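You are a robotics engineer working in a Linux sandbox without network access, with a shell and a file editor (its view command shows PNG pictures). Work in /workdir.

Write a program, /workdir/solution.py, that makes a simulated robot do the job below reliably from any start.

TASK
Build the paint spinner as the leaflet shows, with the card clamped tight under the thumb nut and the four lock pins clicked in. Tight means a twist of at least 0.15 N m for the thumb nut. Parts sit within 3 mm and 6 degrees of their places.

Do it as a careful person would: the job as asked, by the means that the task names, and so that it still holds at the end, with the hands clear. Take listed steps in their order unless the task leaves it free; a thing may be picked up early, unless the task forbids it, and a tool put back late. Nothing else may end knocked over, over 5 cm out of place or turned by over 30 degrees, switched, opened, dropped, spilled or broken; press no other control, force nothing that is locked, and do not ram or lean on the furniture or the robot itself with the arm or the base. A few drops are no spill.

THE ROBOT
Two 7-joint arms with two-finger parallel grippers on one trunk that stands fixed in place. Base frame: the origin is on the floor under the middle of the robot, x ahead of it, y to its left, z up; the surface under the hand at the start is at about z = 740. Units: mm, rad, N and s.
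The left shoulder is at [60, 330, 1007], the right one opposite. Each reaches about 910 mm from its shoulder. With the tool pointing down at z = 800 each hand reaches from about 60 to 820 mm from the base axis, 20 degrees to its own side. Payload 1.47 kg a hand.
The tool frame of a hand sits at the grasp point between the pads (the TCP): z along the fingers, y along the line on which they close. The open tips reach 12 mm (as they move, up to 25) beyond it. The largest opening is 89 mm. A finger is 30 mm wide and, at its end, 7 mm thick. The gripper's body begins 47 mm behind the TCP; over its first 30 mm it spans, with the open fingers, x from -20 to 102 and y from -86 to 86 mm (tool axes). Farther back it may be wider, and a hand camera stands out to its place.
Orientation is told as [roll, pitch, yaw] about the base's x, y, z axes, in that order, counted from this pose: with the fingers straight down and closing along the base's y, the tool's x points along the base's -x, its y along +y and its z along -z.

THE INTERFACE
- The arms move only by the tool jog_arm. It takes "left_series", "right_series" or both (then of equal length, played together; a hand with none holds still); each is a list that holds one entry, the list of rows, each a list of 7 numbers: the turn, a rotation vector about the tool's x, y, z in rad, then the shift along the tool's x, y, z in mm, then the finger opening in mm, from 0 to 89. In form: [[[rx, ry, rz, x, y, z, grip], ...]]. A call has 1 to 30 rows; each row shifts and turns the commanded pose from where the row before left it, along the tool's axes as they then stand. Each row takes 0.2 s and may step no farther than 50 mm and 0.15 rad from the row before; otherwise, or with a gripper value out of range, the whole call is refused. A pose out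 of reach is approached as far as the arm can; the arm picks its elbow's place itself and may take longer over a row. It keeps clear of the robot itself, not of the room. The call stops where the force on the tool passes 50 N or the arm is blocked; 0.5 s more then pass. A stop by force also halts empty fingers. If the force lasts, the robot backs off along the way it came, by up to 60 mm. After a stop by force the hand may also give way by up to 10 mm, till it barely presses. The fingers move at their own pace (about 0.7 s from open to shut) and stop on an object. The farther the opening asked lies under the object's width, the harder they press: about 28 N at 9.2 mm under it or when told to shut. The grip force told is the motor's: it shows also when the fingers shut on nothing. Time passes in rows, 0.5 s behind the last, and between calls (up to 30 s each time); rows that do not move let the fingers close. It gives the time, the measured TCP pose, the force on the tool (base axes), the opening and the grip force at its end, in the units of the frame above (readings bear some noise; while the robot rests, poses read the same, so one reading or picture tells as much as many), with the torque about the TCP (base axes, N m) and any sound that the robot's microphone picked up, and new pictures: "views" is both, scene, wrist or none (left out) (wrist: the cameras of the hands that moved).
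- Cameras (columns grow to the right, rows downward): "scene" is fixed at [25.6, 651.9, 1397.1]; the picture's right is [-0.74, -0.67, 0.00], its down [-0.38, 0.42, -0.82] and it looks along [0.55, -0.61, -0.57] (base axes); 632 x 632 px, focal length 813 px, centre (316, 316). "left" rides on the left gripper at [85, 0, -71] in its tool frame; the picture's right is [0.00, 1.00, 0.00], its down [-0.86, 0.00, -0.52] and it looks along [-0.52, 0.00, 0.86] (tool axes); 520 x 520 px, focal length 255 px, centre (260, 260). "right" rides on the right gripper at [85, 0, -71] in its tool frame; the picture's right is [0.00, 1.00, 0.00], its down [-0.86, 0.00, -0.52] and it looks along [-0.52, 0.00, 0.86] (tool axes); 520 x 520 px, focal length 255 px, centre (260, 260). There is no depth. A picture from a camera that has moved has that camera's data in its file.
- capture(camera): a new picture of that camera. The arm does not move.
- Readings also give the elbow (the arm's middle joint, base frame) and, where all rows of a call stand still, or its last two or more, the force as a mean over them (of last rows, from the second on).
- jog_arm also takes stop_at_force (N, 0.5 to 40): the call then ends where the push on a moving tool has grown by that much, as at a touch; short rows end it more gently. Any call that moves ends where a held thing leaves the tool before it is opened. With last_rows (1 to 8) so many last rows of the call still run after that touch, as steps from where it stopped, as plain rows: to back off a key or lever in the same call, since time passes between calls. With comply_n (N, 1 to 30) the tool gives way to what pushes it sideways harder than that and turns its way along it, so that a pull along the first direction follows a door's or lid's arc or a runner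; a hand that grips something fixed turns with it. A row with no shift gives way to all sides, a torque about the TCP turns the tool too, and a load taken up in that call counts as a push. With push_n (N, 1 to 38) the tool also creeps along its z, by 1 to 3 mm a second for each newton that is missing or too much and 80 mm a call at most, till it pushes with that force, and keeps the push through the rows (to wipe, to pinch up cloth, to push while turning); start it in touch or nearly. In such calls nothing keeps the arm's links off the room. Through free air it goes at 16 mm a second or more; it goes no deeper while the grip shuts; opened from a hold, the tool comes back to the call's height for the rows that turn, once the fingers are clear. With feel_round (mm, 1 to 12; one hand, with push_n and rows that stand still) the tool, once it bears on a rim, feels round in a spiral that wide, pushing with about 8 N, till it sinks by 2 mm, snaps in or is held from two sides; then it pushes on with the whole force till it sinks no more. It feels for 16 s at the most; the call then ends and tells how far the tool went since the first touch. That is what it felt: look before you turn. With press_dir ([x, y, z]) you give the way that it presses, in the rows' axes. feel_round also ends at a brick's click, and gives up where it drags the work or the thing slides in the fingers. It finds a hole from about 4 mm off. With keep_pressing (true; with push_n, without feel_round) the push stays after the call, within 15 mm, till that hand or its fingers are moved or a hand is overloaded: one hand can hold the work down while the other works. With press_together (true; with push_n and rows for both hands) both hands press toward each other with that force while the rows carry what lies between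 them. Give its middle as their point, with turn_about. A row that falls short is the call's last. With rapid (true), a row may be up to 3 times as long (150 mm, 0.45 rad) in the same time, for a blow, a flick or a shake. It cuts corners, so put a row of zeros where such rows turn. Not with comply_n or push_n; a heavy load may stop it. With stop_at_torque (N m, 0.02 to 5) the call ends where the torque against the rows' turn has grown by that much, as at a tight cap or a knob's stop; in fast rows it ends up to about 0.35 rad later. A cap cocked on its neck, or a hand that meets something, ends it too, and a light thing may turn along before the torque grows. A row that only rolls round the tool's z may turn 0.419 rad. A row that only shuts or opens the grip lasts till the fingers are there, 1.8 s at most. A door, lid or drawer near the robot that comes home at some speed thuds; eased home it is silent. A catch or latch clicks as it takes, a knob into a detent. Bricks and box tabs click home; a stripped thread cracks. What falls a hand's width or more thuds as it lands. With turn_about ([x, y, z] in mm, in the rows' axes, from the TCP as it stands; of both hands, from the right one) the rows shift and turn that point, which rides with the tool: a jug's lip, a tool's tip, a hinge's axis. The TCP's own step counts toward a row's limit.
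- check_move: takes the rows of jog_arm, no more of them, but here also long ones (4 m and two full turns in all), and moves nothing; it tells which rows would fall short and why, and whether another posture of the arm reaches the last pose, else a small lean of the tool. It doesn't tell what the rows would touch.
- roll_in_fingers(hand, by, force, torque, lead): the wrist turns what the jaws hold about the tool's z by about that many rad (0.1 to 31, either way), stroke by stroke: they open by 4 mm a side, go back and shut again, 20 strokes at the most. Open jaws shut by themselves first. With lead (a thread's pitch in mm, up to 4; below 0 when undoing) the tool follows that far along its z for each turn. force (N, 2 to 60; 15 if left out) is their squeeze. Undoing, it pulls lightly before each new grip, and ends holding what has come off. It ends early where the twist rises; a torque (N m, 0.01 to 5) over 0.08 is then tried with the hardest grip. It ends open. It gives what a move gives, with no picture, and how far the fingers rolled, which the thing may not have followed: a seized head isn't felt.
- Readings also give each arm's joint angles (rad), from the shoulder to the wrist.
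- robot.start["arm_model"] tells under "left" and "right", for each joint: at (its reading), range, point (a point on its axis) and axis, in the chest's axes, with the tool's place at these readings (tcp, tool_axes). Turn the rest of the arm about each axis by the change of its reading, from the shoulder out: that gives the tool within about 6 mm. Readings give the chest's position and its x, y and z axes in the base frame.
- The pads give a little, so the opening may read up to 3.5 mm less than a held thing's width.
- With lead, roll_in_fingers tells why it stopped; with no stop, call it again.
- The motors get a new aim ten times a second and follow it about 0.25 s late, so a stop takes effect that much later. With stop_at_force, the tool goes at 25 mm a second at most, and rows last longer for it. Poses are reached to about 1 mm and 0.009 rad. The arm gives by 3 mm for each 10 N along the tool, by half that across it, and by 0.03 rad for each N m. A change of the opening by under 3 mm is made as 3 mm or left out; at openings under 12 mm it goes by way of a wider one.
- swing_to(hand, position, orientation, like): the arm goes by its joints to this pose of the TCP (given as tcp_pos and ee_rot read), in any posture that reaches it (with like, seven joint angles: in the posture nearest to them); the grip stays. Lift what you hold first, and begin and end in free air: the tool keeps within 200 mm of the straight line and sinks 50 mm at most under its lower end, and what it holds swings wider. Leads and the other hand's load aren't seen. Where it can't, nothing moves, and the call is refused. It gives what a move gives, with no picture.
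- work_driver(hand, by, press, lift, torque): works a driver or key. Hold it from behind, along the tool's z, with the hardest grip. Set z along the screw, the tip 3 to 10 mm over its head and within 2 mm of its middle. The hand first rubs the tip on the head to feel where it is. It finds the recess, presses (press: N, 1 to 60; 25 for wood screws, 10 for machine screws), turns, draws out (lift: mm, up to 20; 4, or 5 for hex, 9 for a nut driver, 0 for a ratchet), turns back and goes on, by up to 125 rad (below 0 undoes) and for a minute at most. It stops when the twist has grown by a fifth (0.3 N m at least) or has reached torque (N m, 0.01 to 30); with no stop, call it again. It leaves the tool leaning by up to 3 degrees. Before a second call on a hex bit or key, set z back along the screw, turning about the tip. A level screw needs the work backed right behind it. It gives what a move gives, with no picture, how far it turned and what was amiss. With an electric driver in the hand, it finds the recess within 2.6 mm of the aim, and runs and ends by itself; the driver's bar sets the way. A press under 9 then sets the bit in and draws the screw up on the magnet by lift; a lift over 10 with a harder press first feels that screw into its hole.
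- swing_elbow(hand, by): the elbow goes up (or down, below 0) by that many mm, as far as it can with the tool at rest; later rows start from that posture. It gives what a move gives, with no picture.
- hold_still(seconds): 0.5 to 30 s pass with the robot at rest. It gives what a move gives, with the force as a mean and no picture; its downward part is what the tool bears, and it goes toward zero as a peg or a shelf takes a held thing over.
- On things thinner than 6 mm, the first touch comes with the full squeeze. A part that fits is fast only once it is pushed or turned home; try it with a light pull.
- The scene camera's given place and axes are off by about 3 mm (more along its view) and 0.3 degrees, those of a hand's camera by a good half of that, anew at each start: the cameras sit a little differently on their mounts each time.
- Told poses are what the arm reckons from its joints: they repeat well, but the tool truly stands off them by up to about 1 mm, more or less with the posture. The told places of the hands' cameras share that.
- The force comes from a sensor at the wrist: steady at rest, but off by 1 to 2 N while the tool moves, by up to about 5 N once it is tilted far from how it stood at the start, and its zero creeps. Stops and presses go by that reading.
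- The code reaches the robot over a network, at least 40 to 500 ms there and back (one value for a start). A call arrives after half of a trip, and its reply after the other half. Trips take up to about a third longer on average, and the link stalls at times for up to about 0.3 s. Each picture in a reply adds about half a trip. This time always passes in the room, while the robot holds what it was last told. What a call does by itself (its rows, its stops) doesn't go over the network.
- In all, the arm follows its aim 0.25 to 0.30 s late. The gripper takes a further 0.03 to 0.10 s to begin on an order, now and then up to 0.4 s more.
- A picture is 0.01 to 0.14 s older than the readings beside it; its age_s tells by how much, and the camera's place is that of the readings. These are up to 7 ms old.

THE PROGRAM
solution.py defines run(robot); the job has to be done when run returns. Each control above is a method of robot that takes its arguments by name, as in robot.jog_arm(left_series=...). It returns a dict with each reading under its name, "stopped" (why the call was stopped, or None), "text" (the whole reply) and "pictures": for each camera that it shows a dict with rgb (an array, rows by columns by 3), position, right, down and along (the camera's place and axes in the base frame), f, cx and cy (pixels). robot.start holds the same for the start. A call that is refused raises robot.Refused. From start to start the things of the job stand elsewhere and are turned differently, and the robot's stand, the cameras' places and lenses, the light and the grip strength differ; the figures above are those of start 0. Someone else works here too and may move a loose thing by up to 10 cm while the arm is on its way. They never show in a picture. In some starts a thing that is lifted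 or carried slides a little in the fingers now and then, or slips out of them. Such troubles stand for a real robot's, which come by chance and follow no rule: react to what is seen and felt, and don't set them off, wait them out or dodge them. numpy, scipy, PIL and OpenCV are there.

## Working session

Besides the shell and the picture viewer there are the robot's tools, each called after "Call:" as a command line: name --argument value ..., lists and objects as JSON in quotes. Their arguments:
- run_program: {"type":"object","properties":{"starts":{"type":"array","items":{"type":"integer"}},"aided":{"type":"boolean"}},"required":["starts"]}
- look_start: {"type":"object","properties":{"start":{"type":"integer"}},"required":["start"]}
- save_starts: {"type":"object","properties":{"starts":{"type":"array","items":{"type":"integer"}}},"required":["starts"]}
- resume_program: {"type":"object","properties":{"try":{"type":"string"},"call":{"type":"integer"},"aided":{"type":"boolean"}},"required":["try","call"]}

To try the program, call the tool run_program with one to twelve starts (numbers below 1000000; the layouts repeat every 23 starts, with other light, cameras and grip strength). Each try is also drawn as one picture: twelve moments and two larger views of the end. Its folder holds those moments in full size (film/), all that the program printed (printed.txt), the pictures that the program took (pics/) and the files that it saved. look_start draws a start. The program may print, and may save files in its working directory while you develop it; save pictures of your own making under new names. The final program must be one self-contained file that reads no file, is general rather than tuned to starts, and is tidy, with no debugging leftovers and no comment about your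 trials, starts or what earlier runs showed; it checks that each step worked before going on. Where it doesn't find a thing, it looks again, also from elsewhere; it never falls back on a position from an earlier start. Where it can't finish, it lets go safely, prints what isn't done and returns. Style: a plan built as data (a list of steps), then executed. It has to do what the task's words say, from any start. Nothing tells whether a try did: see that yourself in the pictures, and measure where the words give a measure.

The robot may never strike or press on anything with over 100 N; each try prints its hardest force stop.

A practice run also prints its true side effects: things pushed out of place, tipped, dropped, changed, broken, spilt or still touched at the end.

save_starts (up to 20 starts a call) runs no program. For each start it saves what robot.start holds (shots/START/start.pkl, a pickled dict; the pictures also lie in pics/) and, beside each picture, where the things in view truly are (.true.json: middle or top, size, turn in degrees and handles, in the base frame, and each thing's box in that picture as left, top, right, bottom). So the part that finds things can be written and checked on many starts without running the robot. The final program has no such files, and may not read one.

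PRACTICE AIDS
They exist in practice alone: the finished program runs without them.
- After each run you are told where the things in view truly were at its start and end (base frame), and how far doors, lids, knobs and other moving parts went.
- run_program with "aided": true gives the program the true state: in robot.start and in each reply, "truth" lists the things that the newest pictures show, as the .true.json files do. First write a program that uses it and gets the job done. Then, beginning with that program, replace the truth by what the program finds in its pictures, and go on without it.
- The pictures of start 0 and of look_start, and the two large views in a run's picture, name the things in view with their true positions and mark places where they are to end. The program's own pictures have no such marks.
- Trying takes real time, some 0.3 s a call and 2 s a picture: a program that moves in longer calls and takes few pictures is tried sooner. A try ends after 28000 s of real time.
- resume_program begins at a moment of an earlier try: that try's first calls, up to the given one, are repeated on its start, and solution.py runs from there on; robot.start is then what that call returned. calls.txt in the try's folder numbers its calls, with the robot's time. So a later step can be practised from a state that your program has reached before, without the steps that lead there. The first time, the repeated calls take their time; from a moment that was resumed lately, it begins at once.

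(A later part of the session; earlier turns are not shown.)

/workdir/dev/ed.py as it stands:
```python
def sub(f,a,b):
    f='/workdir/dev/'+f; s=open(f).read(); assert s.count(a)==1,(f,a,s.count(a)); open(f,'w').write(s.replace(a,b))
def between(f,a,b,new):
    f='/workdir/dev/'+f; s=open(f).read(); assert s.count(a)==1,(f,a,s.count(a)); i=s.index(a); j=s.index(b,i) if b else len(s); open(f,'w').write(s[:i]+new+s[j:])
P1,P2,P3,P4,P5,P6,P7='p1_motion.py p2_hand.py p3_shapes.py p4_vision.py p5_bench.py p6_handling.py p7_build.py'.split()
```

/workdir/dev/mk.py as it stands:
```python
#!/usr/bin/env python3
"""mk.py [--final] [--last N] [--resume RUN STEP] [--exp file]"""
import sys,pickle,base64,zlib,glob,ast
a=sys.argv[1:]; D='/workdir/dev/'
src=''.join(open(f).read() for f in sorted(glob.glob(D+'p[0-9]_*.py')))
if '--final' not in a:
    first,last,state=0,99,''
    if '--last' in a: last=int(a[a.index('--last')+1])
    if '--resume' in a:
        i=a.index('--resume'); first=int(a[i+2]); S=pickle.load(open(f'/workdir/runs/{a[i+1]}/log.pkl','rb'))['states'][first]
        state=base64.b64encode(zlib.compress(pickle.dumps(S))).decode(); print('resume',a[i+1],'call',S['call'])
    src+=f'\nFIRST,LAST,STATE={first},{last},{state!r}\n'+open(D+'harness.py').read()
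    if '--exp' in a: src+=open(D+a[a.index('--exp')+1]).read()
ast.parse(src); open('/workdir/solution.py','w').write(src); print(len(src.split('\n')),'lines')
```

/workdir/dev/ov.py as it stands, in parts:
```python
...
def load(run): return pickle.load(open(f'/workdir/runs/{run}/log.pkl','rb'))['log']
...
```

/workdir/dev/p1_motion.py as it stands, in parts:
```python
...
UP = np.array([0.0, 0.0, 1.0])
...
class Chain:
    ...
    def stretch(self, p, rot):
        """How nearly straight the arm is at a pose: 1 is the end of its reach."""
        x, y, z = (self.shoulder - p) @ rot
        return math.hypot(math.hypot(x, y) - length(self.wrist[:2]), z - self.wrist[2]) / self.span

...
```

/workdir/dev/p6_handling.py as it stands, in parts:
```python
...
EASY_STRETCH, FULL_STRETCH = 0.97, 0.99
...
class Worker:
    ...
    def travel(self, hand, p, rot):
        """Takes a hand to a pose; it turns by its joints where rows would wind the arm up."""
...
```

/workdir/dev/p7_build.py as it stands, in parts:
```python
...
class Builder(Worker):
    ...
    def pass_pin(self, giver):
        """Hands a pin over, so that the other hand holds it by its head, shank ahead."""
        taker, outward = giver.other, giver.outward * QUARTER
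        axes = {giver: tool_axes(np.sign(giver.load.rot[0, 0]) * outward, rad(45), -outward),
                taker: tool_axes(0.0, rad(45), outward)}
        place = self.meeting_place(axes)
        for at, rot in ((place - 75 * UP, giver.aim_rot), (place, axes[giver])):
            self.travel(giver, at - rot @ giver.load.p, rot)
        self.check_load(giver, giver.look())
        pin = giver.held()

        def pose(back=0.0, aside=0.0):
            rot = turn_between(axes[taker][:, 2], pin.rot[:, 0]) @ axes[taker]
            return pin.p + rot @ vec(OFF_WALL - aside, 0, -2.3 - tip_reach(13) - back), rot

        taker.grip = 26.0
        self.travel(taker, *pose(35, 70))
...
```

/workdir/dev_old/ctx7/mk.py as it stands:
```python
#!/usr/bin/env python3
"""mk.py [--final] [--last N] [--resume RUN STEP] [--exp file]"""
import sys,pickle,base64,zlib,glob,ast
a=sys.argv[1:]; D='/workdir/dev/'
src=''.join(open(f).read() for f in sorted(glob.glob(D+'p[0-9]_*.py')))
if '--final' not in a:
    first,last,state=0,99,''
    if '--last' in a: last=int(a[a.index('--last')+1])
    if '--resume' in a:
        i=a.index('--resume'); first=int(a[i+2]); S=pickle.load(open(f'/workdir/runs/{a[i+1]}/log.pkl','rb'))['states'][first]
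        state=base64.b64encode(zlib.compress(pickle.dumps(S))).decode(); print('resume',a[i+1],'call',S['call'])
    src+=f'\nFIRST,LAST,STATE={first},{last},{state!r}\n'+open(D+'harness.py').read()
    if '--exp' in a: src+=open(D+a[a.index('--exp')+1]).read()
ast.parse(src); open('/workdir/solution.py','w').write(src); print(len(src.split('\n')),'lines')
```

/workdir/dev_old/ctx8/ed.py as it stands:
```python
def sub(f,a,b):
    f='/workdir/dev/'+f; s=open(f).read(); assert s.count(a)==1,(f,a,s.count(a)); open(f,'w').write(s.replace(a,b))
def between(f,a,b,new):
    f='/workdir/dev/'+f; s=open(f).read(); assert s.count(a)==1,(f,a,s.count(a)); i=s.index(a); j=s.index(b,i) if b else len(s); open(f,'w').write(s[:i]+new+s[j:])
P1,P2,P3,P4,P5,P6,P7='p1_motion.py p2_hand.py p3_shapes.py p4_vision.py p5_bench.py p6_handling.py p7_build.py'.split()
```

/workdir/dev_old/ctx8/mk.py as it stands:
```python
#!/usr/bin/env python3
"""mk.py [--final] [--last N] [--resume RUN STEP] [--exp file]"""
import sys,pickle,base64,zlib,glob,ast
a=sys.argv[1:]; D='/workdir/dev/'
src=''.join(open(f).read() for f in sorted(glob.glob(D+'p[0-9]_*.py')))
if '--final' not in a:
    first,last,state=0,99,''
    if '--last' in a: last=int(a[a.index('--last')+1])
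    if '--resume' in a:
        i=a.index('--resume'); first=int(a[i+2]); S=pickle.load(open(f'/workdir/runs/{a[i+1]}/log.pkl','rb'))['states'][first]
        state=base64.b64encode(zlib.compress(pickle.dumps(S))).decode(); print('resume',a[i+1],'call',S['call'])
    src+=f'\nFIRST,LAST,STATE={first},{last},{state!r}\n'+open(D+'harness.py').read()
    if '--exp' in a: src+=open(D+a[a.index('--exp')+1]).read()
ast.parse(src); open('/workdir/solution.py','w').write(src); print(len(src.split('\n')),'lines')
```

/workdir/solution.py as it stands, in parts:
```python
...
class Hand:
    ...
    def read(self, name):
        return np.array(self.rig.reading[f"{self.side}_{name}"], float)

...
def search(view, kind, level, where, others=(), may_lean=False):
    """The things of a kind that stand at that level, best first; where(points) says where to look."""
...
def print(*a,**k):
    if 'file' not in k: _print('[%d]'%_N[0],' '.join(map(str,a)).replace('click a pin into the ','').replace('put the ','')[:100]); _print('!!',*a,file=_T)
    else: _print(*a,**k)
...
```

```bash
cd /workdir; sed -n 61,215p runs/056_start94/trace.txt | sed 's/stops so far: 1, the hardest at 65 N//; s/ T\[[^]]*\]//; s/ q\[[^]]*\]//' | cut -c1-170
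```

```text
  look #9 call 946 right
   947 1661s r _run_module_as_main>lock>pass_pin p[ 587.9 -204.8  902.3] w26.0 F[ 0.8  0.6 -0.3] 
  look #10 call 949 right
     fit pass_pin pin p[ 577.99 -169.03  866.08] moved [-1.26 -1.28  0.81] turned 0.1 tilt 44.9 q0.59 err [-0.  -0.5  0.5] tilt45 dyaw 94.4
   950 1664s r _run_module_as_main>lock>pass_pin p[ 586.  -196.9  893.6] w26.0 F[ 0.7  0.7 -0.5] 
   951 1665s r _run_module_as_main>lock>pass_pin p[ 586.2 -188.2  885.1] w26.0 F[ 0.6  0.3 -0.3] 
   952 1667s r lock>pass_pin>set_grip p[ 586.3 -188.4  885.4] w14.0 F[ 0.8  0.5 -0.3] 
   953 1668s l pass_pin>let_go>set_grip p[ 579.5 -141.3  867.1] w16.1 F[-0.4 -1.2  0.1] 
   954 1670s l pass_pin>let_go>shift p[ 578.9 -112.7  894.9] w16.1 F[-0.5 -1.1  0.2] 
  look #11 call 956 right
     fit note_load pin p[ 578.57 -169.07  866.04] moved [ 0.59 -0.04 -0.04] turned 0.0 tilt 44.9 q0.71 err [ 0.6 -0.5  0.5] tilt45 dyaw 94.4
   957 1676s l park>travel>follow p[497.1 420.3 960.4] w16.1 F[-0.6  0.   0.4] 
   958 1682s r stand_pin>travel>follow p[544.  -29.8 879.6] w14.0 F[ 0.6  1.1 -0.1] 
  look #12 call 960 right
     fit check_load pin p[547.11 -23.02 851.63] moved [-0.06  0.03 -0.37] turned 0.0 tilt 90.4 q0.92 err [ 0.1 -0.   0.3] tilt1 dyaw -75.1
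     fit check_load pin p[547.11 -23.02 851.58] moved [-0.04  0.02  2.58] turned 0.0 tilt 90.4 q0.92 err [ 0.1 -0.   0.2] tilt1 dyaw -75.1
     fit check_load pin p[547.11 -23.02 851.53] moved [-0.02  0.01  5.54] turned 0.0 tilt 90.4 q0.92 err [ 0.1 -0.   0.2] tilt1 dyaw -75.1
     fit check_load pin p[547.11 -23.03 843.  ] moved [0. 0. 0.] turned 0.0 tilt 90.4 q0.00 err [ 0.1 -0.  -8.4] tilt1 dyaw -75.1
     fit follow_spinner collar p[596.6   35.84 787.  ] moved [-2.65 -2.94  0.  ] turned 1.2 tilt 0.0 q0.84 err [-1.4  0.8  0.4] tilt0 dyaw 0.5
   961 1685s r _run_module_as_main>lock>stand_pin p[542.1 -33.7 843.9] w14.0 F[0.8 0.9 0. ] 
   962 1689s l touch_lug>travel>follow p[651.3 104.5 860.4] w22.1 F[-0.4 -0.4  0.6] 
  look #13 call 964 left
     fit follow_spinner collar p[598.95  35.79 787.  ] moved [ 2.35 -0.05  0.  ] turned 0.1 tilt 0.0 q0.71 err [1.  0.8 0.4] tilt0 dyaw 0.6
     fit touch_lug pin p[649.9   97.64 796.51] moved [-0.16  0.49 -0.41] turned 0.1 tilt 89.7 q0.91 err [0.9 0.6 0.2] tilt0 dyaw -34.3
   965 1692s l stand_pin>touch_lug>set_grip p[651.7 105.1 860.5] w0.0 F[-0.5  0.3  0.6] 
   966 1694s l stand_pin>touch_lug>settle p[654.9 104.2 835.3] w0.0 F[0.1 0.2 0.7] 
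   968 1698s l stand_pin>touch_lug>shift p[655.7 104.5 832.1] w0.0 F[-0.5  0.1  1. ]  | stopped in row 9 (left hand): F; 
  look #14 call 970 right
     fit check_load pin p[545.32 -26.83 816.51] moved [-0.04  0.02 -0.19] turned 0.0 tilt 90.4 q0.88 err [-0.7  0.2  1.2] tilt1 dyaw -75.1
     fit check_load pin p[545.32 -26.83 816.45] moved [-0.03  0.01  2.75] turned 0.0 tilt 90.4 q0.88 err [-0.7  0.2  1.1] tilt1 dyaw -75.1
     fit check_load pin p[545.32 -26.83 816.36] moved [-0.01  0.01  5.66] turned 0.0 tilt 90.4 q0.88 err [-0.7  0.2  1. ] tilt1 dyaw -75.1
     fit check_load pin p[545.31 -26.83 807.7 ] moved [0. 0. 0.] turned 0.0 tilt 90.4 q0.00 err [-0.7  0.2 -7.7] tilt1 dyaw -75.1
     fit follow_spinner collar p[597.21  35.81 787.  ] moved [-1.75  0.01  0.  ] turned 0.0 tilt 0.0 q0.82 err [-0.8  0.8  0.4] tilt0 dyaw 0.6
     fit mismatch tub p[596.45  35.6  762.  ] moved [-0.75 -0.21  0.  ] turned 1.1 tilt 0.0 q0.44 err [-1.5  1.6  0. ] tilt0 dyaw 0.7
   971 1700s r lock>stand_pin>settle p[543.1 -34.4 836. ] w14.0 F[0.6 0.8 0.1] 
   973 1704s l stand_pin>bear_down>move_together p[655.9 104.5 832.1] w0.0 F[-0.5  0.3  2.9] 
   973 1704s r stand_pin>bear_down>move_together p[542.8 -34.4 834.9] w14.0 F[0.6 0.8 0.1] 
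   974 1706s l stand_pin>bear_down>move_together p[654.6 105.1 831.9] w0.0 F[ 0.9 -0.3  3.1] 
   974 1706s r stand_pin>bear_down>move_together p[542.8 -34.5 833.8] w14.0 F[0.5 0.9 0.1] 
   975 1708s l stand_pin>bear_down>move_together p[654.8 105.  831.8] w0.0 F[-0.1  1.   3.6] 
   975 1708s r stand_pin>bear_down>move_together p[542.7 -34.6 832.3] w14.0 F[0.4 1.1 0.1] 
   976 1710s l stand_pin>bear_down>move_together p[654.8 104.9 831.8] w0.0 F[-0.1  0.7  3.6] 
   976 1710s r stand_pin>bear_down>move_together p[542.7 -34.3 831.3] w14.0 F[0.4 0.9 0.1] 
   977 1712s l stand_pin>bear_down>move_together p[656.2 104.1 832.1] w0.0 F[-1.2 -0.4  1.4] 
   977 1712s r stand_pin>bear_down>move_together p[542.6 -34.4 830.5] w14.0 F[0.6 0.8 0.4] 
   978 1714s l stand_pin>bear_down>move_together p[655.9 104.4 832.1] w0.0 F[1.1 0.3 2.7] 
   978 1714s r stand_pin>bear_down>move_together p[542.7 -34.4 830.5] w14.0 F[-0.7 -0.1  4.2] 
   979 1716s l stand_pin>bear_down>move_together p[655.7 104.5 832.1] w0.0 F[1.2 1.  3.9] 
   979 1716s r stand_pin>bear_down>move_together p[542.8 -34.5 830.4] w14.0 F[-2.3 -1.1  7.4] 
   980 1718s l stand_pin>bear_down>move_together p[655.4 104.6 831.9] w0.0 F[1.4 0.3 5. ] 
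   980 1718s r stand_pin>bear_down>move_together p[542.7 -34.6 830.2] w14.0 F[-0.5 -0.5  8.9] 
   981 1720s l stand_pin>bear_down>move_together p[655.4 104.6 831.8] w0.0 F[0.4 0.6 7.5] 
   981 1720s r stand_pin>bear_down>move_together p[542.7 -34.3 829.8] w14.0 F[ 0.4  0.1 11.2] 
   982 1722s l stand_pin>bear_down>move_together p[655.5 104.5 831.8] w0.0 F[0.9 0.5 7.4] 
   982 1722s r stand_pin>bear_down>move_together p[542.7 -34.6 829.3] w14.0 F[ 0.1  0.4 13.5] 
   983 1724s l stand_pin>bear_down>move_together p[655.5 104.6 831.8] w0.0 F[0.3 0.8 8.7] 
   983 1724s r stand_pin>bear_down>move_together p[542.8 -34.4 829. ] w14.0 F[-1.  -0.5 16.7] 
   984 1726s l stand_pin>ease_off>move_together p[655.  104.4 831.8] w0.0 F[-0.3  0.8  3.1] 
   984 1726s r stand_pin>ease_off>move_together p[543.  -34.3 829.2] w14.0 F[0.9 1.1 0.6] 
   985 1728s l stand_pin>bear_down>move_together p[654.9 104.4 831.8] w0.0 F[-0.4  0.8  3.2] 
   985 1728s r stand_pin>bear_down>move_together p[542.7 -34.4 829.1] w14.0 F[0.3 0.6 2.4] 
   986 1731s l stand_pin>bear_down>move_together p[654.7 104.4 832. ] w0.0 F[-1.1 -0.5  3.1] 
   986 1731s r stand_pin>bear_down>move_together p[542.9 -34.4 829.1] w14.0 F[0.1 0.1 6.6] 
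   987 1733s l stand_pin>bear_down>move_together p[654.7 104.5 831.9] w0.0 F[-0.7 -0.3  5.2] 
   987 1733s r stand_pin>bear_down>move_together p[542.7 -34.4 829.1] w14.0 F[0.  1.3 8.6] 
   988 1735s l stand_pin>bear_down>move_together p[654.8 104.5 831.9] w0.0 F[ 0.1 -0.5  5.3] 
   988 1735s r stand_pin>bear_down>move_together p[542.7 -34.5 829. ] w14.0 F[ 0.1  0.8 11.2] 
   989 1737s l stand_pin>bear_down>move_together p[654.9 104.4 831.8] w0.0 F[-0.9  0.3  8.1] 
   989 1737s r stand_pin>bear_down>move_together p[542.8 -34.6 828.9] w14.0 F[ 0.   0.1 15.3] 
   990 1739s l stand_pin>bear_down>move_together p[655.  104.4 831.8] w0.0 F[-1.7  0.5  9.7] 
   990 1739s r stand_pin>bear_down>move_together p[543.  -34.5 828.9] w14.0 F[ 0.5  1.3 17.2] 
   991 1741s l stand_pin>ease_off>move_together p[654.3 104.  832.1] w0.0 F[ 0.1 -0.1  1.5] 
   991 1741s r stand_pin>ease_off>move_together p[542.6 -34.5 828.9] w14.0 F[3.1 1.8 1.9] 
   992 1742s r stand_pin>slide_to>shift p[542.5 -34.4 828.9] w14.0 F[4.  1.5 0.3] 
   993 1743s r stand_pin>slide_to>shift p[541.7 -34.  829. ] w14.0 F[4.9 1.5 0.1] 
   994 1745s l stand_pin>bear_down>move_together p[655.5 104.5 831.8] w0.0 F[-1.3 -1.8  3.2] 
   994 1745s r stand_pin>bear_down>move_together p[541.5 -33.5 829.1] w14.0 F[2.9 0.9 3.4] 
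   995 1747s l stand_pin>bear_down>move_together p[655.5 104.3 831.9] w0.0 F[-1.3 -1.8  3.8] 
   995 1747s r stand_pin>bear_down>move_together p[541.4 -33.5 829. ] w14.0 F[2.8 1.6 5.8] 
   996 1749s l stand_pin>bear_down>move_together p[655.4 104.6 831.8] w0.0 F[ 0.2 -1.4  4.3] 
   996 1749s r stand_pin>bear_down>move_together p[541.4 -33.5 829. ] w14.0 F[1.3 0.4 9.1] 
   997 1751s l stand_pin>bear_down>move_together p[655.3 104.7 831.8] w0.0 F[-0.4 -1.1  5.8] 
   997 1751s r stand_pin>bear_down>move_together p[541.5 -33.5 828.9] w14.0 F[ 1.   1.3 13.2] 
   998 1753s l stand_pin>bear_down>move_together p[655.1 104.8 831.8] w0.0 F[-0.1 -0.7  7.9] 
   998 1753s r stand_pin>bear_down>move_together p[541.8 -33.4 828.9] w14.0 F[ 1.2  1.  15.4] 
   999 1756s l stand_pin>bear_down>move_together p[655.2 104.6 831.8] w0.0 F[ 0.1 -0.6  9.6] 
   999 1756s r stand_pin>bear_down>move_together p[541.7 -33.5 828.8] w14.0 F[ 1.2  0.9 18. ] 
   1000 1758s l stand_pin>ease_off>move_together p[655.2 105.  831.9] w0.0 F[ 0.1 -0.7  0.7] 
   1000 1758s r stand_pin>ease_off>move_together p[541.6 -33.5 828.8] w14.0 F[2.9 1.9 1.9] 
   1001 1759s r stand_pin>slide_to>shift p[541.7 -33.9 828.8] w14.0 F[3.1 4.7 1.3] 
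   1002 1760s r stand_pin>slide_to>shift p[541.7 -35.4 828.8] w14.0 F[4.  5.7 0.9] 
   1003 1762s l stand_pin>bear_down>move_together p[655.2 104.9 831.8] w0.0 F[-1.1  0.1  4.3] 
   1003 1762s r stand_pin>bear_down>move_together p[542.  -35.6 828.9] w14.0 F[0.4 3.8 5.4] 
   1004 1764s l stand_pin>bear_down>move_together p[655.2 104.8 831.8] w0.0 F[-1.1  0.   4.4] 
   1004 1764s r stand_pin>bear_down>move_together p[541.8 -35.7 828.8] w14.0 F[-0.2  3.4  8. ] 
   1005 1766s l stand_pin>bear_down>move_together p[655.2 104.9 831.8] w0.0 F[-2.   1.   5.7] 
   1005 1766s r stand_pin>bear_down>move_together p[541.9 -35.8 828.8] w14.0 F[-1.8  2.4 11.5] 
   1006 1768s l stand_pin>bear_down>move_together p[655.2 104.9 831.8] w0.0 F[-1.8  1.3  8.1] 
   1006 1768s r stand_pin>bear_down>move_together p[542.3 -36.  828.8] w14.0 F[ 0.5  2.8 13. ] 
   1007 1770s l stand_pin>bear_down>move_together p[655.  104.9 831.8] w0.0 F[0.4 0.3 8.3] 
   1007 1770s r stand_pin>bear_down>move_together p[542.3 -35.8 828.8] w14.0 F[-0.2  2.5 16.9] 
   1008 1772s l stand_pin>ease_off>move_together p[654.9 105.2 831.8] w0.0 F[ 0.1 -1.9  3. ] 
   1008 1772s r stand_pin>ease_off>move_together p[542.3 -35.9 828.8] w14.0 F[1.8 1.6 3.5] 
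   1009 1773s r stand_pin>slide_to>shift p[542.5 -35.8 828.9] w14.0 F[0.1 0.8 3.4] 
   1010 1774s r stand_pin>slide_to>shift p[543.2 -36.  828.8] w14.0 F[-2.9 -0.9  3.7] 
   1011 1775s r stand_pin>slide_to>shift p[544.2 -35.7 828.9] w14.0 F[-4.1 -1.4  4.2] 
   1012 1777s l stand_pin>bear_down>move_together p[654.9 106.5 831.8] w0.0 F[-2.2  0.9  3.9] 
   1012 1777s r stand_pin>bear_down>move_together p[544.1 -35.7 828.8] w14.0 F[-3.5 -1.3  6.3] 
   1013 1779s l stand_pin>bear_down>move_together p[655.4 105.9 831.8] w0.0 F[-2.7  2.9  6.8] 
   1013 1779s r stand_pin>bear_down>move_together p[543.7 -35.7 828.7] w14.0 F[-3.  -1.2  8.6] 
   1014 1781s l stand_pin>bear_down>move_together p[655.5 105.8 831.8] w0.0 F[-0.3  1.9  5.9] 
   1014 1781s r stand_pin>bear_down>move_together p[543.6 -35.9 828.4] w14.0 F[-2.1  0.1  9.3] 
   1015 1783s l stand_pin>bear_down>move_together p[655.7 105.6 831.8] w0.0 F[-0.6  2.9  6.7] 
   1015 1783s r stand_pin>bear_down>move_together p[543.8 -35.8 828.4] w14.0 F[-2.3 -0.2 13.1] 
   1016 1786s l stand_pin>bear_down>move_together p[655.6 105.6 831.8] w0.0 F[0.1 2.7 8.3] 
   1016 1786s r stand_pin>bear_down>move_together p[543.7 -35.8 828.4] w14.0 F[-2.3 -0.5 15.6] 
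   1017 1788s l stand_pin>ease_off>move_together p[655.5 106.2 831.8] w0.0 F[ 0.2 -1.8  3.2] 
   1017 1788s r stand_pin>ease_off>move_together p[543.8 -35.6 828.5] w14.0 F[2.8 2.2 3.2] 
   1018 1789s r stand_pin>slide_to>shift p[543.8 -35.5 828.5] w14.0 F[ 1.  -1.1  4.5] 
   1019 1790s r stand_pin>slide_to>shift p[543.8 -34.9 828.8] w14.0 F[-0.5 -3.8  4.6] 
   1020 1791s r stand_pin>slide_to>shift p[543.3 -33.8 829. ] w14.0 F[ 0.8 -3.4  1.6] 
   1021 1792s r stand_pin>slide_to>shift p[543.4 -33.4 829.1] w14.0 F[-0.7 -4.7  2.3] 
   1022 1794s l stand_pin>bear_down>move_together p[655.6 106.4 831.9] w0.0 F[0.9 0.1 3. ] 
   1022 1794s r stand_pin>bear_down>move_together p[543.3 -33.  828.8] w14.0 F[-0.2 -3.4  4.3] 
   1023 1796s l stand_pin>bear_down>move_together p[655.9 106.3 831.7] w0.0 F[0.2 1.9 6.4] 
   1023 1796s r stand_pin>bear_down>move_together p[543.2 -33.3 828.6] w14.0 F[-0.2 -3.2  6.9] 
   1024 1798s l stand_pin>bear_down>move_together p[656.3 105.9 831.9] w0.0 F[-0.2  2.9  6.7] 
   1024 1798s r stand_pin>bear_down>move_together p[543.1 -33.  828.6] w14.0 F[ 0.2 -0.8  8.5] 
   1025 1800s l stand_pin>bear_down>move_together p[656.3 105.8 831.9] w0.0 F[2.4 1.7 5.8] 
   1025 1800s r stand_pin>bear_down>move_together p[542.9 -33.  828.6] w14.0 F[ 0.2 -1.2 11.4] 
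   1026 1802s l stand_pin>bear_down>move_together p[656.2 105.6 832. ] w0.0 F[2.5 3.  7. ] 
   1026 1802s r stand_pin>bear_down>move_together p[543.3 -32.5 828.4] w13.6 F[-1.6 -1.  15.4] 
   1027 1804s l stand_pin>bear_down>move_together p[656.2 105.7 831.9] w0.0 F[2.  2.2 8.9] 
   1027 1804s r stand_pin>bear_down>move_together p[543.  -32.5 828.1] w13.6 F[-0.6  1.4 17.2] 
   1028 1806s l stand_pin>ease_off>move_together p[655.9 106.2 831.9] w0.0 F[ 0.3 -1.9  2.7] 
   1028 1806s r stand_pin>ease_off>move_together p[543.  -32.5 828.1] w13.6 F[2.6 1.8 3.3] 
   1029 1807s l lock>stand_pin>shift p[655.6 106.4 869.9] w0.0 F[-0.2 -0.1 -0.1] 
   1030 1809s r lock>stand_pin>shift p[542.1 -32.  863.5] w13.6 F[ 2.8  4.5 -0.5] 
!! click a pin into the near right lug: the pin does not go in
   1031 1810s r stand_pin>travel>follow p[542.9 -34.3 881.1] w13.6 F[ 0.3  1.  -0.1] 
  look #15 call 1033 right
     fit check_load pin p[546.26 -27.62 853.8 ] moved [ 0.   -0.    0.01] turned 0.0 tilt 89.8 q0.91 err [0.3 0.4 0.4] tilt6 dyaw 59.6
     fit check_load pin p[546.26 -27.62 853.76] moved [-0.01  0.    2.98] turned 0.0 tilt 89.8 q0.91 err [0.3 0.4 0.4] tilt6 dyaw 59.6
     fit check_load pin p[546.26 -27.62 853.69] moved [-0.01  0.01  5.91] turned 0.0 tilt 89.8 q0.91 err [0.3 0.4 0.3] tilt6 dyaw 59.6
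     fit check_load pin p[546.28 -27.63 844.78] moved [0. 0. 0.] turned 0.0 tilt 89.8 q0.00 err [ 0.3  0.4 -8.6] tilt6 dyaw 59.6
     fit follow_spinner collar p[587.36  21.3  787.  ] moved [ -9.85 -14.51   0.  ] turned 0.5 tilt 0.0 q0.84 err [-0.6  0.3  0.4] tilt0 dyaw 0.2
   1034 1814s r _run_module_as_main>lock>stand_pin p[532.3 -48.3 846.5] w13.6 F[0.5 1.  0.1] 
   1035 1816s l touch_lug>travel>follow p[644.1  90.1 860.6] w22.1 F[-0.2 -0.1  0.3] 
  look #16 call 1037 left
     fit follow_spinner collar p[588.5   21.29 787.  ] moved [ 1.14 -0.01  0.  ] turned 0.1 tilt 0.0 q0.65 err [0.5 0.3 0.4] tilt0 dyaw 0.2
     fit touch_lug pin p[639.79  82.91 796.43] moved [-0.25  0.62 -0.5 ] turned 0.1 tilt 89.7 q0.94 err [ 0.8 -0.1  0.1] tilt0 dyaw -32.4
   1038 1819s l stand_pin>touch_lug>set_grip p[644.   89.7 860.8] w0.0 F[-0.5 -0.1  0.3] 
   1039 1820s l stand_pin>touch_lug>settle p[646.5  88.7 835.7] w0.0 F[ 0.  -0.6  0.3] 
   1040 1822s l stand_pin>touch_lug>settle p[644.9  89.8 835.6] w0.0 F[-0.2 -0.4  0.1] 
   1041 1823s l stand_pin>touch_lug>settle p[645.   89.9 834.8] w0.0 F[-0.6 -0.4  0. ] 
```

```bash
cd /workdir/dev; cat > _e.py <<'EOF'
from ed import *
sub(P7,'''        for at, rot in ((place - 75 * UP, giver.aim_rot), (place, axes[giver])):
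            self.travel(giver, at - rot @ giver.load.p, rot)
''','''        low = place - 75 * UP - giver.aim_rot @ giver.load.p
        if giver.chain.stretch(low, giver.aim_rot) < EASY_STRETCH:
            self.travel(giver, low, giver.aim_rot)
        self.travel(giver, place - axes[giver] @ giver.load.p, axes[giver])
''')
EOF
python3 _e.py && cd .. && python3 dev/mk.py && cat dev/harness.py | head -80; sed -n '/def run_down/,/def hole/p' dev/p7_build.py
```

```text
2450 lines


# ================= DEV HARNESS =================
import pickle, base64, zlib, traceback, time as _time
np.set_printoptions(precision=2, suppress=True, linewidth=200)
_T=open('trace.txt','w'); _LOG=[]; _N=[0]; _TRUTH={}; _B=[None]; _STATES={}
_NAMES={'spinner base':'base','drip tub':'tub','thrust bearing':'bearing','spinner platter':'platter','spin card':'card','thumb nut':'nut','splash collar':'collar','lock pin':'pin'}
def tr(*a): print(*a,file=_T); _T.flush()
def _pk(t): return None if t is None else (t.kind,t.p.copy(),t.rot.copy(),t.quality)
def _un(d):
    if d is None: return None
    t=Thing(d[0],d[1],d[2]); t.quality=d[3]; return t
_call=Rig.call
def _call2(s,name,**k):
    r=_call(s,name,**k); _N[0]+=1
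    new={}
    for t in r.get('truth') or []: new.setdefault(_NAMES.get(t['name'],t['name']),[]).append(t)
    _TRUTH.update(new)
    extra=[l for l in r['text'].split('\n') if l and not l.startswith(('left_','right_','time_s','chest','left joints','right joints','pictures'))]
    if name not in('capture','hold_still'):
        for h in s.hands:
            if h.side+'_series' in k or k.get('hand')==h.side:
                fr=[f.name for f in traceback.extract_stack()[:-1] if f.name not in('jog','_call2','play','<module>','run','carry_out','_carry','_run_code','move')][-3:]
                tr('   %d %.0fs %s %s p%s w%.1f F%s T%s q%s'%(_N[0],s.reading['time_s'],h.side[0],'>'.join(fr),h.p,h.opening,h.read('force'),h.read('wrist_torque'),np.round(h.joints,1)),' | '.join(extra).replace('the force on the tool changed by as much as was asked','F').replace("the commanded pose now lies on the row's line, as far along as the tool got",'')[:120])
    return r
Rig.call=_call2
_look=Hand.look
def _look2(h):
    v=_look(h); v.tag=len(_LOG)
    _LOG.append(dict(call=_N[0],side=h.side,eye=v.eye,axes=v.axes,f=v.f,centre=v.centre,hand=(h.p,h.rot,h.opening),fits=[],truth=h.rig.reading.get('truth'),by=[f.name for f in traceback.extract_stack()[:-1]][-2:]))
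    tr('  look #%d call %d %s q%s'%(v.tag,_N[0],h.side,h.joints))
    return v
Hand.look=_look2
def _err(t):
    c=_TRUTH.get(t.kind)
    if not c: return ''
    c=min(c,key=lambda c:length(t.p[:2]-c['centre'][:2]))
    m=t.p-0.65*t.rot[:,0] if t.kind=='pin' else t.p+t.rot[:,2]*t.shape.whole.top/2
    return ' err %s tilt%s'%(np.round(m-c['centre'],1),c['tilt'])+(' dyaw %.1f'%math.degrees(wrap(t.yaw-rad(c['yaw']),t.shape.period)) if t.shape.period else '')
_fit=fit
def fit(views,guess,*a,**k):
    t=_fit(views,guess,*a,**k); by=[f.name for f in traceback.extract_stack()[:-1] if f.name not in('<listcomp>','<genexpr>')][-2:]
    if by[-1] not in('search','find_leaflet','level_or_leaning') and t.kind in SHAPES:
        for v in views:
            if hasattr(v,'tag'): _LOG[v.tag]['fits'].append((_pk(t),_pk(guess),zlib.compress(np.packbits(v.hidden).tobytes()),by[-1]))
        if by[0]!='measure_around': tr('     fit %s %s p%s moved %s turned %.1f tilt %.1f q%.2f%s'%(by[-1],t.kind,t.p,t.p-guess.p,math.degrees(angle_between(t.rot,guess.rot)),math.degrees(t.tilt),t.quality,_err(t)))
    return t
def _state(b):
    return dict(call=_N[0],things=[_pk(t) for t in b.bench.things],built=[_pk(t) for t in b.bench.built],low=b.bench.low,high=b.bench.high,site=b.site,
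        hands=[dict(mount=h.mount,grip=h.grip,load=_pk(h.load),load_width=h.load_width,aim=h.aim,aim_rot=h.aim_rot) for h in b.hands],start=b._start)
_carry_out=carry_out
def carry_out(b,step):
    i=PLAN.index(step)
    if i<FIRST: return True
    if i>LAST: return True
    _STATES[i]=_state(b); t0=_time.time()
    tr('== STEP %d %s (call %d)'%(i,step.name,_N[0]))
    ok=_carry_out(b,step)
    tr('== end %d ok=%s call %d t=%.0f real %.0f'%(i,ok,_N[0],b.rig.reading['time_s'],_time.time()-t0))
    _STATES[i+1]=_state(b)
    if i==0:
        for t in b.bench.things: tr('   thing',t.kind,t.p,'yaw %.0f q%.2f'%(math.degrees(t.yaw),t.quality),_err(t))
    if i==1: tr('   site',b.site)
    return ok
_print=print
def print(*a,**k):
    if 'file' not in k: _print('[%d]'%_N[0],' '.join(map(str,a)).replace('click a pin into the ','').replace('put the ','')[:100]); _print('!!',*a,file=_T)
    else: _print(*a,**k)
_Builder_init=Builder.__init__
def _init(b,robot):
    S=pickle.loads(zlib.decompress(base64.b64decode(STATE))) if STATE else None
    if S:
        class R:
            def __getattr__(s,n): return getattr(robot,n)
        r=R(); r.start={**S['start'],**robot.start,'pictures':S['start']['pictures']}; _Builder_init(b,r); b._start=S['start']; _N[0]=S['call']
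        b.bench.things=[_un(t) for t in S['things']]; b.bench.built=[_un(t) for t in S['built']]; b.bench.low,b.bench.high,b.site=S['low'],S['high'],S['site']
        for h,d in zip(b.hands,S['hands']): h.__dict__.update(d); h.load=_un(d['load'])
        if b.site is not None: b.keep_free=[Thing("site",b.site,shape=Shape("dark",[prism(circle(135),0,90)]))]
    else:
        _Builder_init(b,robot); s=robot.start
    def run_down(self, turner, brake, nut):
        """Turns the nut stroke by stroke till it bears on the card."""
        sense = np.sign(turner.chain.axes[6] @ turner.chain.tool[:, 2])
        turner.roll(-sense * turner.joints[6] - STROKE / 2)
        home = turner.aim_rot
        for _ in range(16):
            turner.settle(nut.p + (3 + tip_reach(32)) * UP, home, within=0.5)
            self.grip_nut(turner, brake)
            brake.hand.shift(-2 * UP)
            sink = min(THREAD_LEAD * STROKE / (2 * math.pi), nut.p[2] - TABLE - NUT_DOWN)
            stopped = turner.roll(STROKE, sink, stop_at_torque=0.08)
            turned = rotvec_of(home.T @ turner.rot)[2] % (2 * math.pi) if stopped else STROKE
            nut.p[2] -= sink * turned / STROKE
            brake.hand.move(brake.p + 5 * UP)
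            turner.set_grip(40)
            turner.roll(-turned)
            if stopped:
                return

    def pull_tight(self, turner, brake, nut, push):
        """Turns the nut on in small steps against a firm brake; gives the twist that it reached."""
        sense = np.sign(turner.chain.axes[6] @ turner.chain.tool[:, 2])
        across = wrap(azimuth_of(turner.aim_rot[:, 1]) - azimuth_of(brake.rot[:, 2]) - 0.25, math.pi)
        turner.roll(wrap(across + sense * turner.joints[6], math.pi) - sense * turner.joints[6])
        middle = nut.p + (3 + tip_reach(32)) * UP
        turner.settle(middle, turner.aim_rot)
        turner.rest(1.0)
        slack = turner.read("wrist_torque")[2]
        self.grip_nut(turner, brake)
        turner.shift(-3 * UP)
        brake.hand.press(push)
        twists = [0.0]
        while len(twists) < (14 if max(twists) > LOOSE else 7) and min(twists[-2:]) < TIGHT:
            turner.roll(0.08 if twists[-1] < 0.11 else 0.05)
            turner.rest()
            twists.append(turner.read("wrist_torque")[2] - slack)
        brake.hand.shift(18 * UP)
        brake.hand.take_over()
        brake.hand.move(brake.p + 5 * UP)
        turner.settle(middle, turner.aim_rot)
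        turner.set_grip(40)
        return max(map(min, twists, twists[1:]))

    # ---- the lock pins

    def hole(self, lug):
```

```bash
cd /workdir; python3 dev/mk.py --final; awk 'length>110{print FILENAME": "FNR": "length}' solution.py; python3 -m pyflakes solution.py 2>&1 | head; python3 - <<'EOF'
import ast,re,collections
s=open('/workdir/solution.py').read(); t=ast.parse(s)
names=[]
for n in ast.walk(t):
    if isinstance(n,(ast.FunctionDef,ast.ClassDef)): names.append(n.name)
for n in t.body:
    if isinstance(n,ast.Assign):
        for x in ast.walk(n.targets[0]):
            if isinstance(x,ast.Name): names.append(x.id)
    if isinstance(n,(ast.Import,ast.ImportFrom)): names+= [a.asname or a.name for a in n.names]
print([n for n in set(names) if len(re.findall(r'\b'+n+r'\b',s))<2])
print([l for l in s.split('\n') if re.search(r'truth|open\(|pickle|TODO|start \d',l)])
EOF
head -30 solution.py; cp solution.py final_v1.py
```

```text
2342 lines
python3.13: No module named pyflakes
[]
[]
"""Builds the paint spinner with two arms.

The hand cameras find each part by fitting its shape to its colour. PLAN, at the end, lists the
steps; each one checks its result by sight or by touch and is tried again if it did not work.
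Units: mm, rad, N and s, in the base frame.
"""
import contextlib
import copy
import functools
import itertools
import math
from collections import namedtuple

import cv2
import numpy as np
from scipy.spatial.transform import Rotation

rad = math.radians
UP = np.array([0.0, 0.0, 1.0])
FINGERS_DOWN = np.diag([-1.0, 1.0, -1.0])
QUARTER = math.pi / 2
SIDES = ("left", "right")
WIDE_OPEN = 89.0
TABLE = 740.0


class Trouble(Exception):
    """A step did not work."""
```

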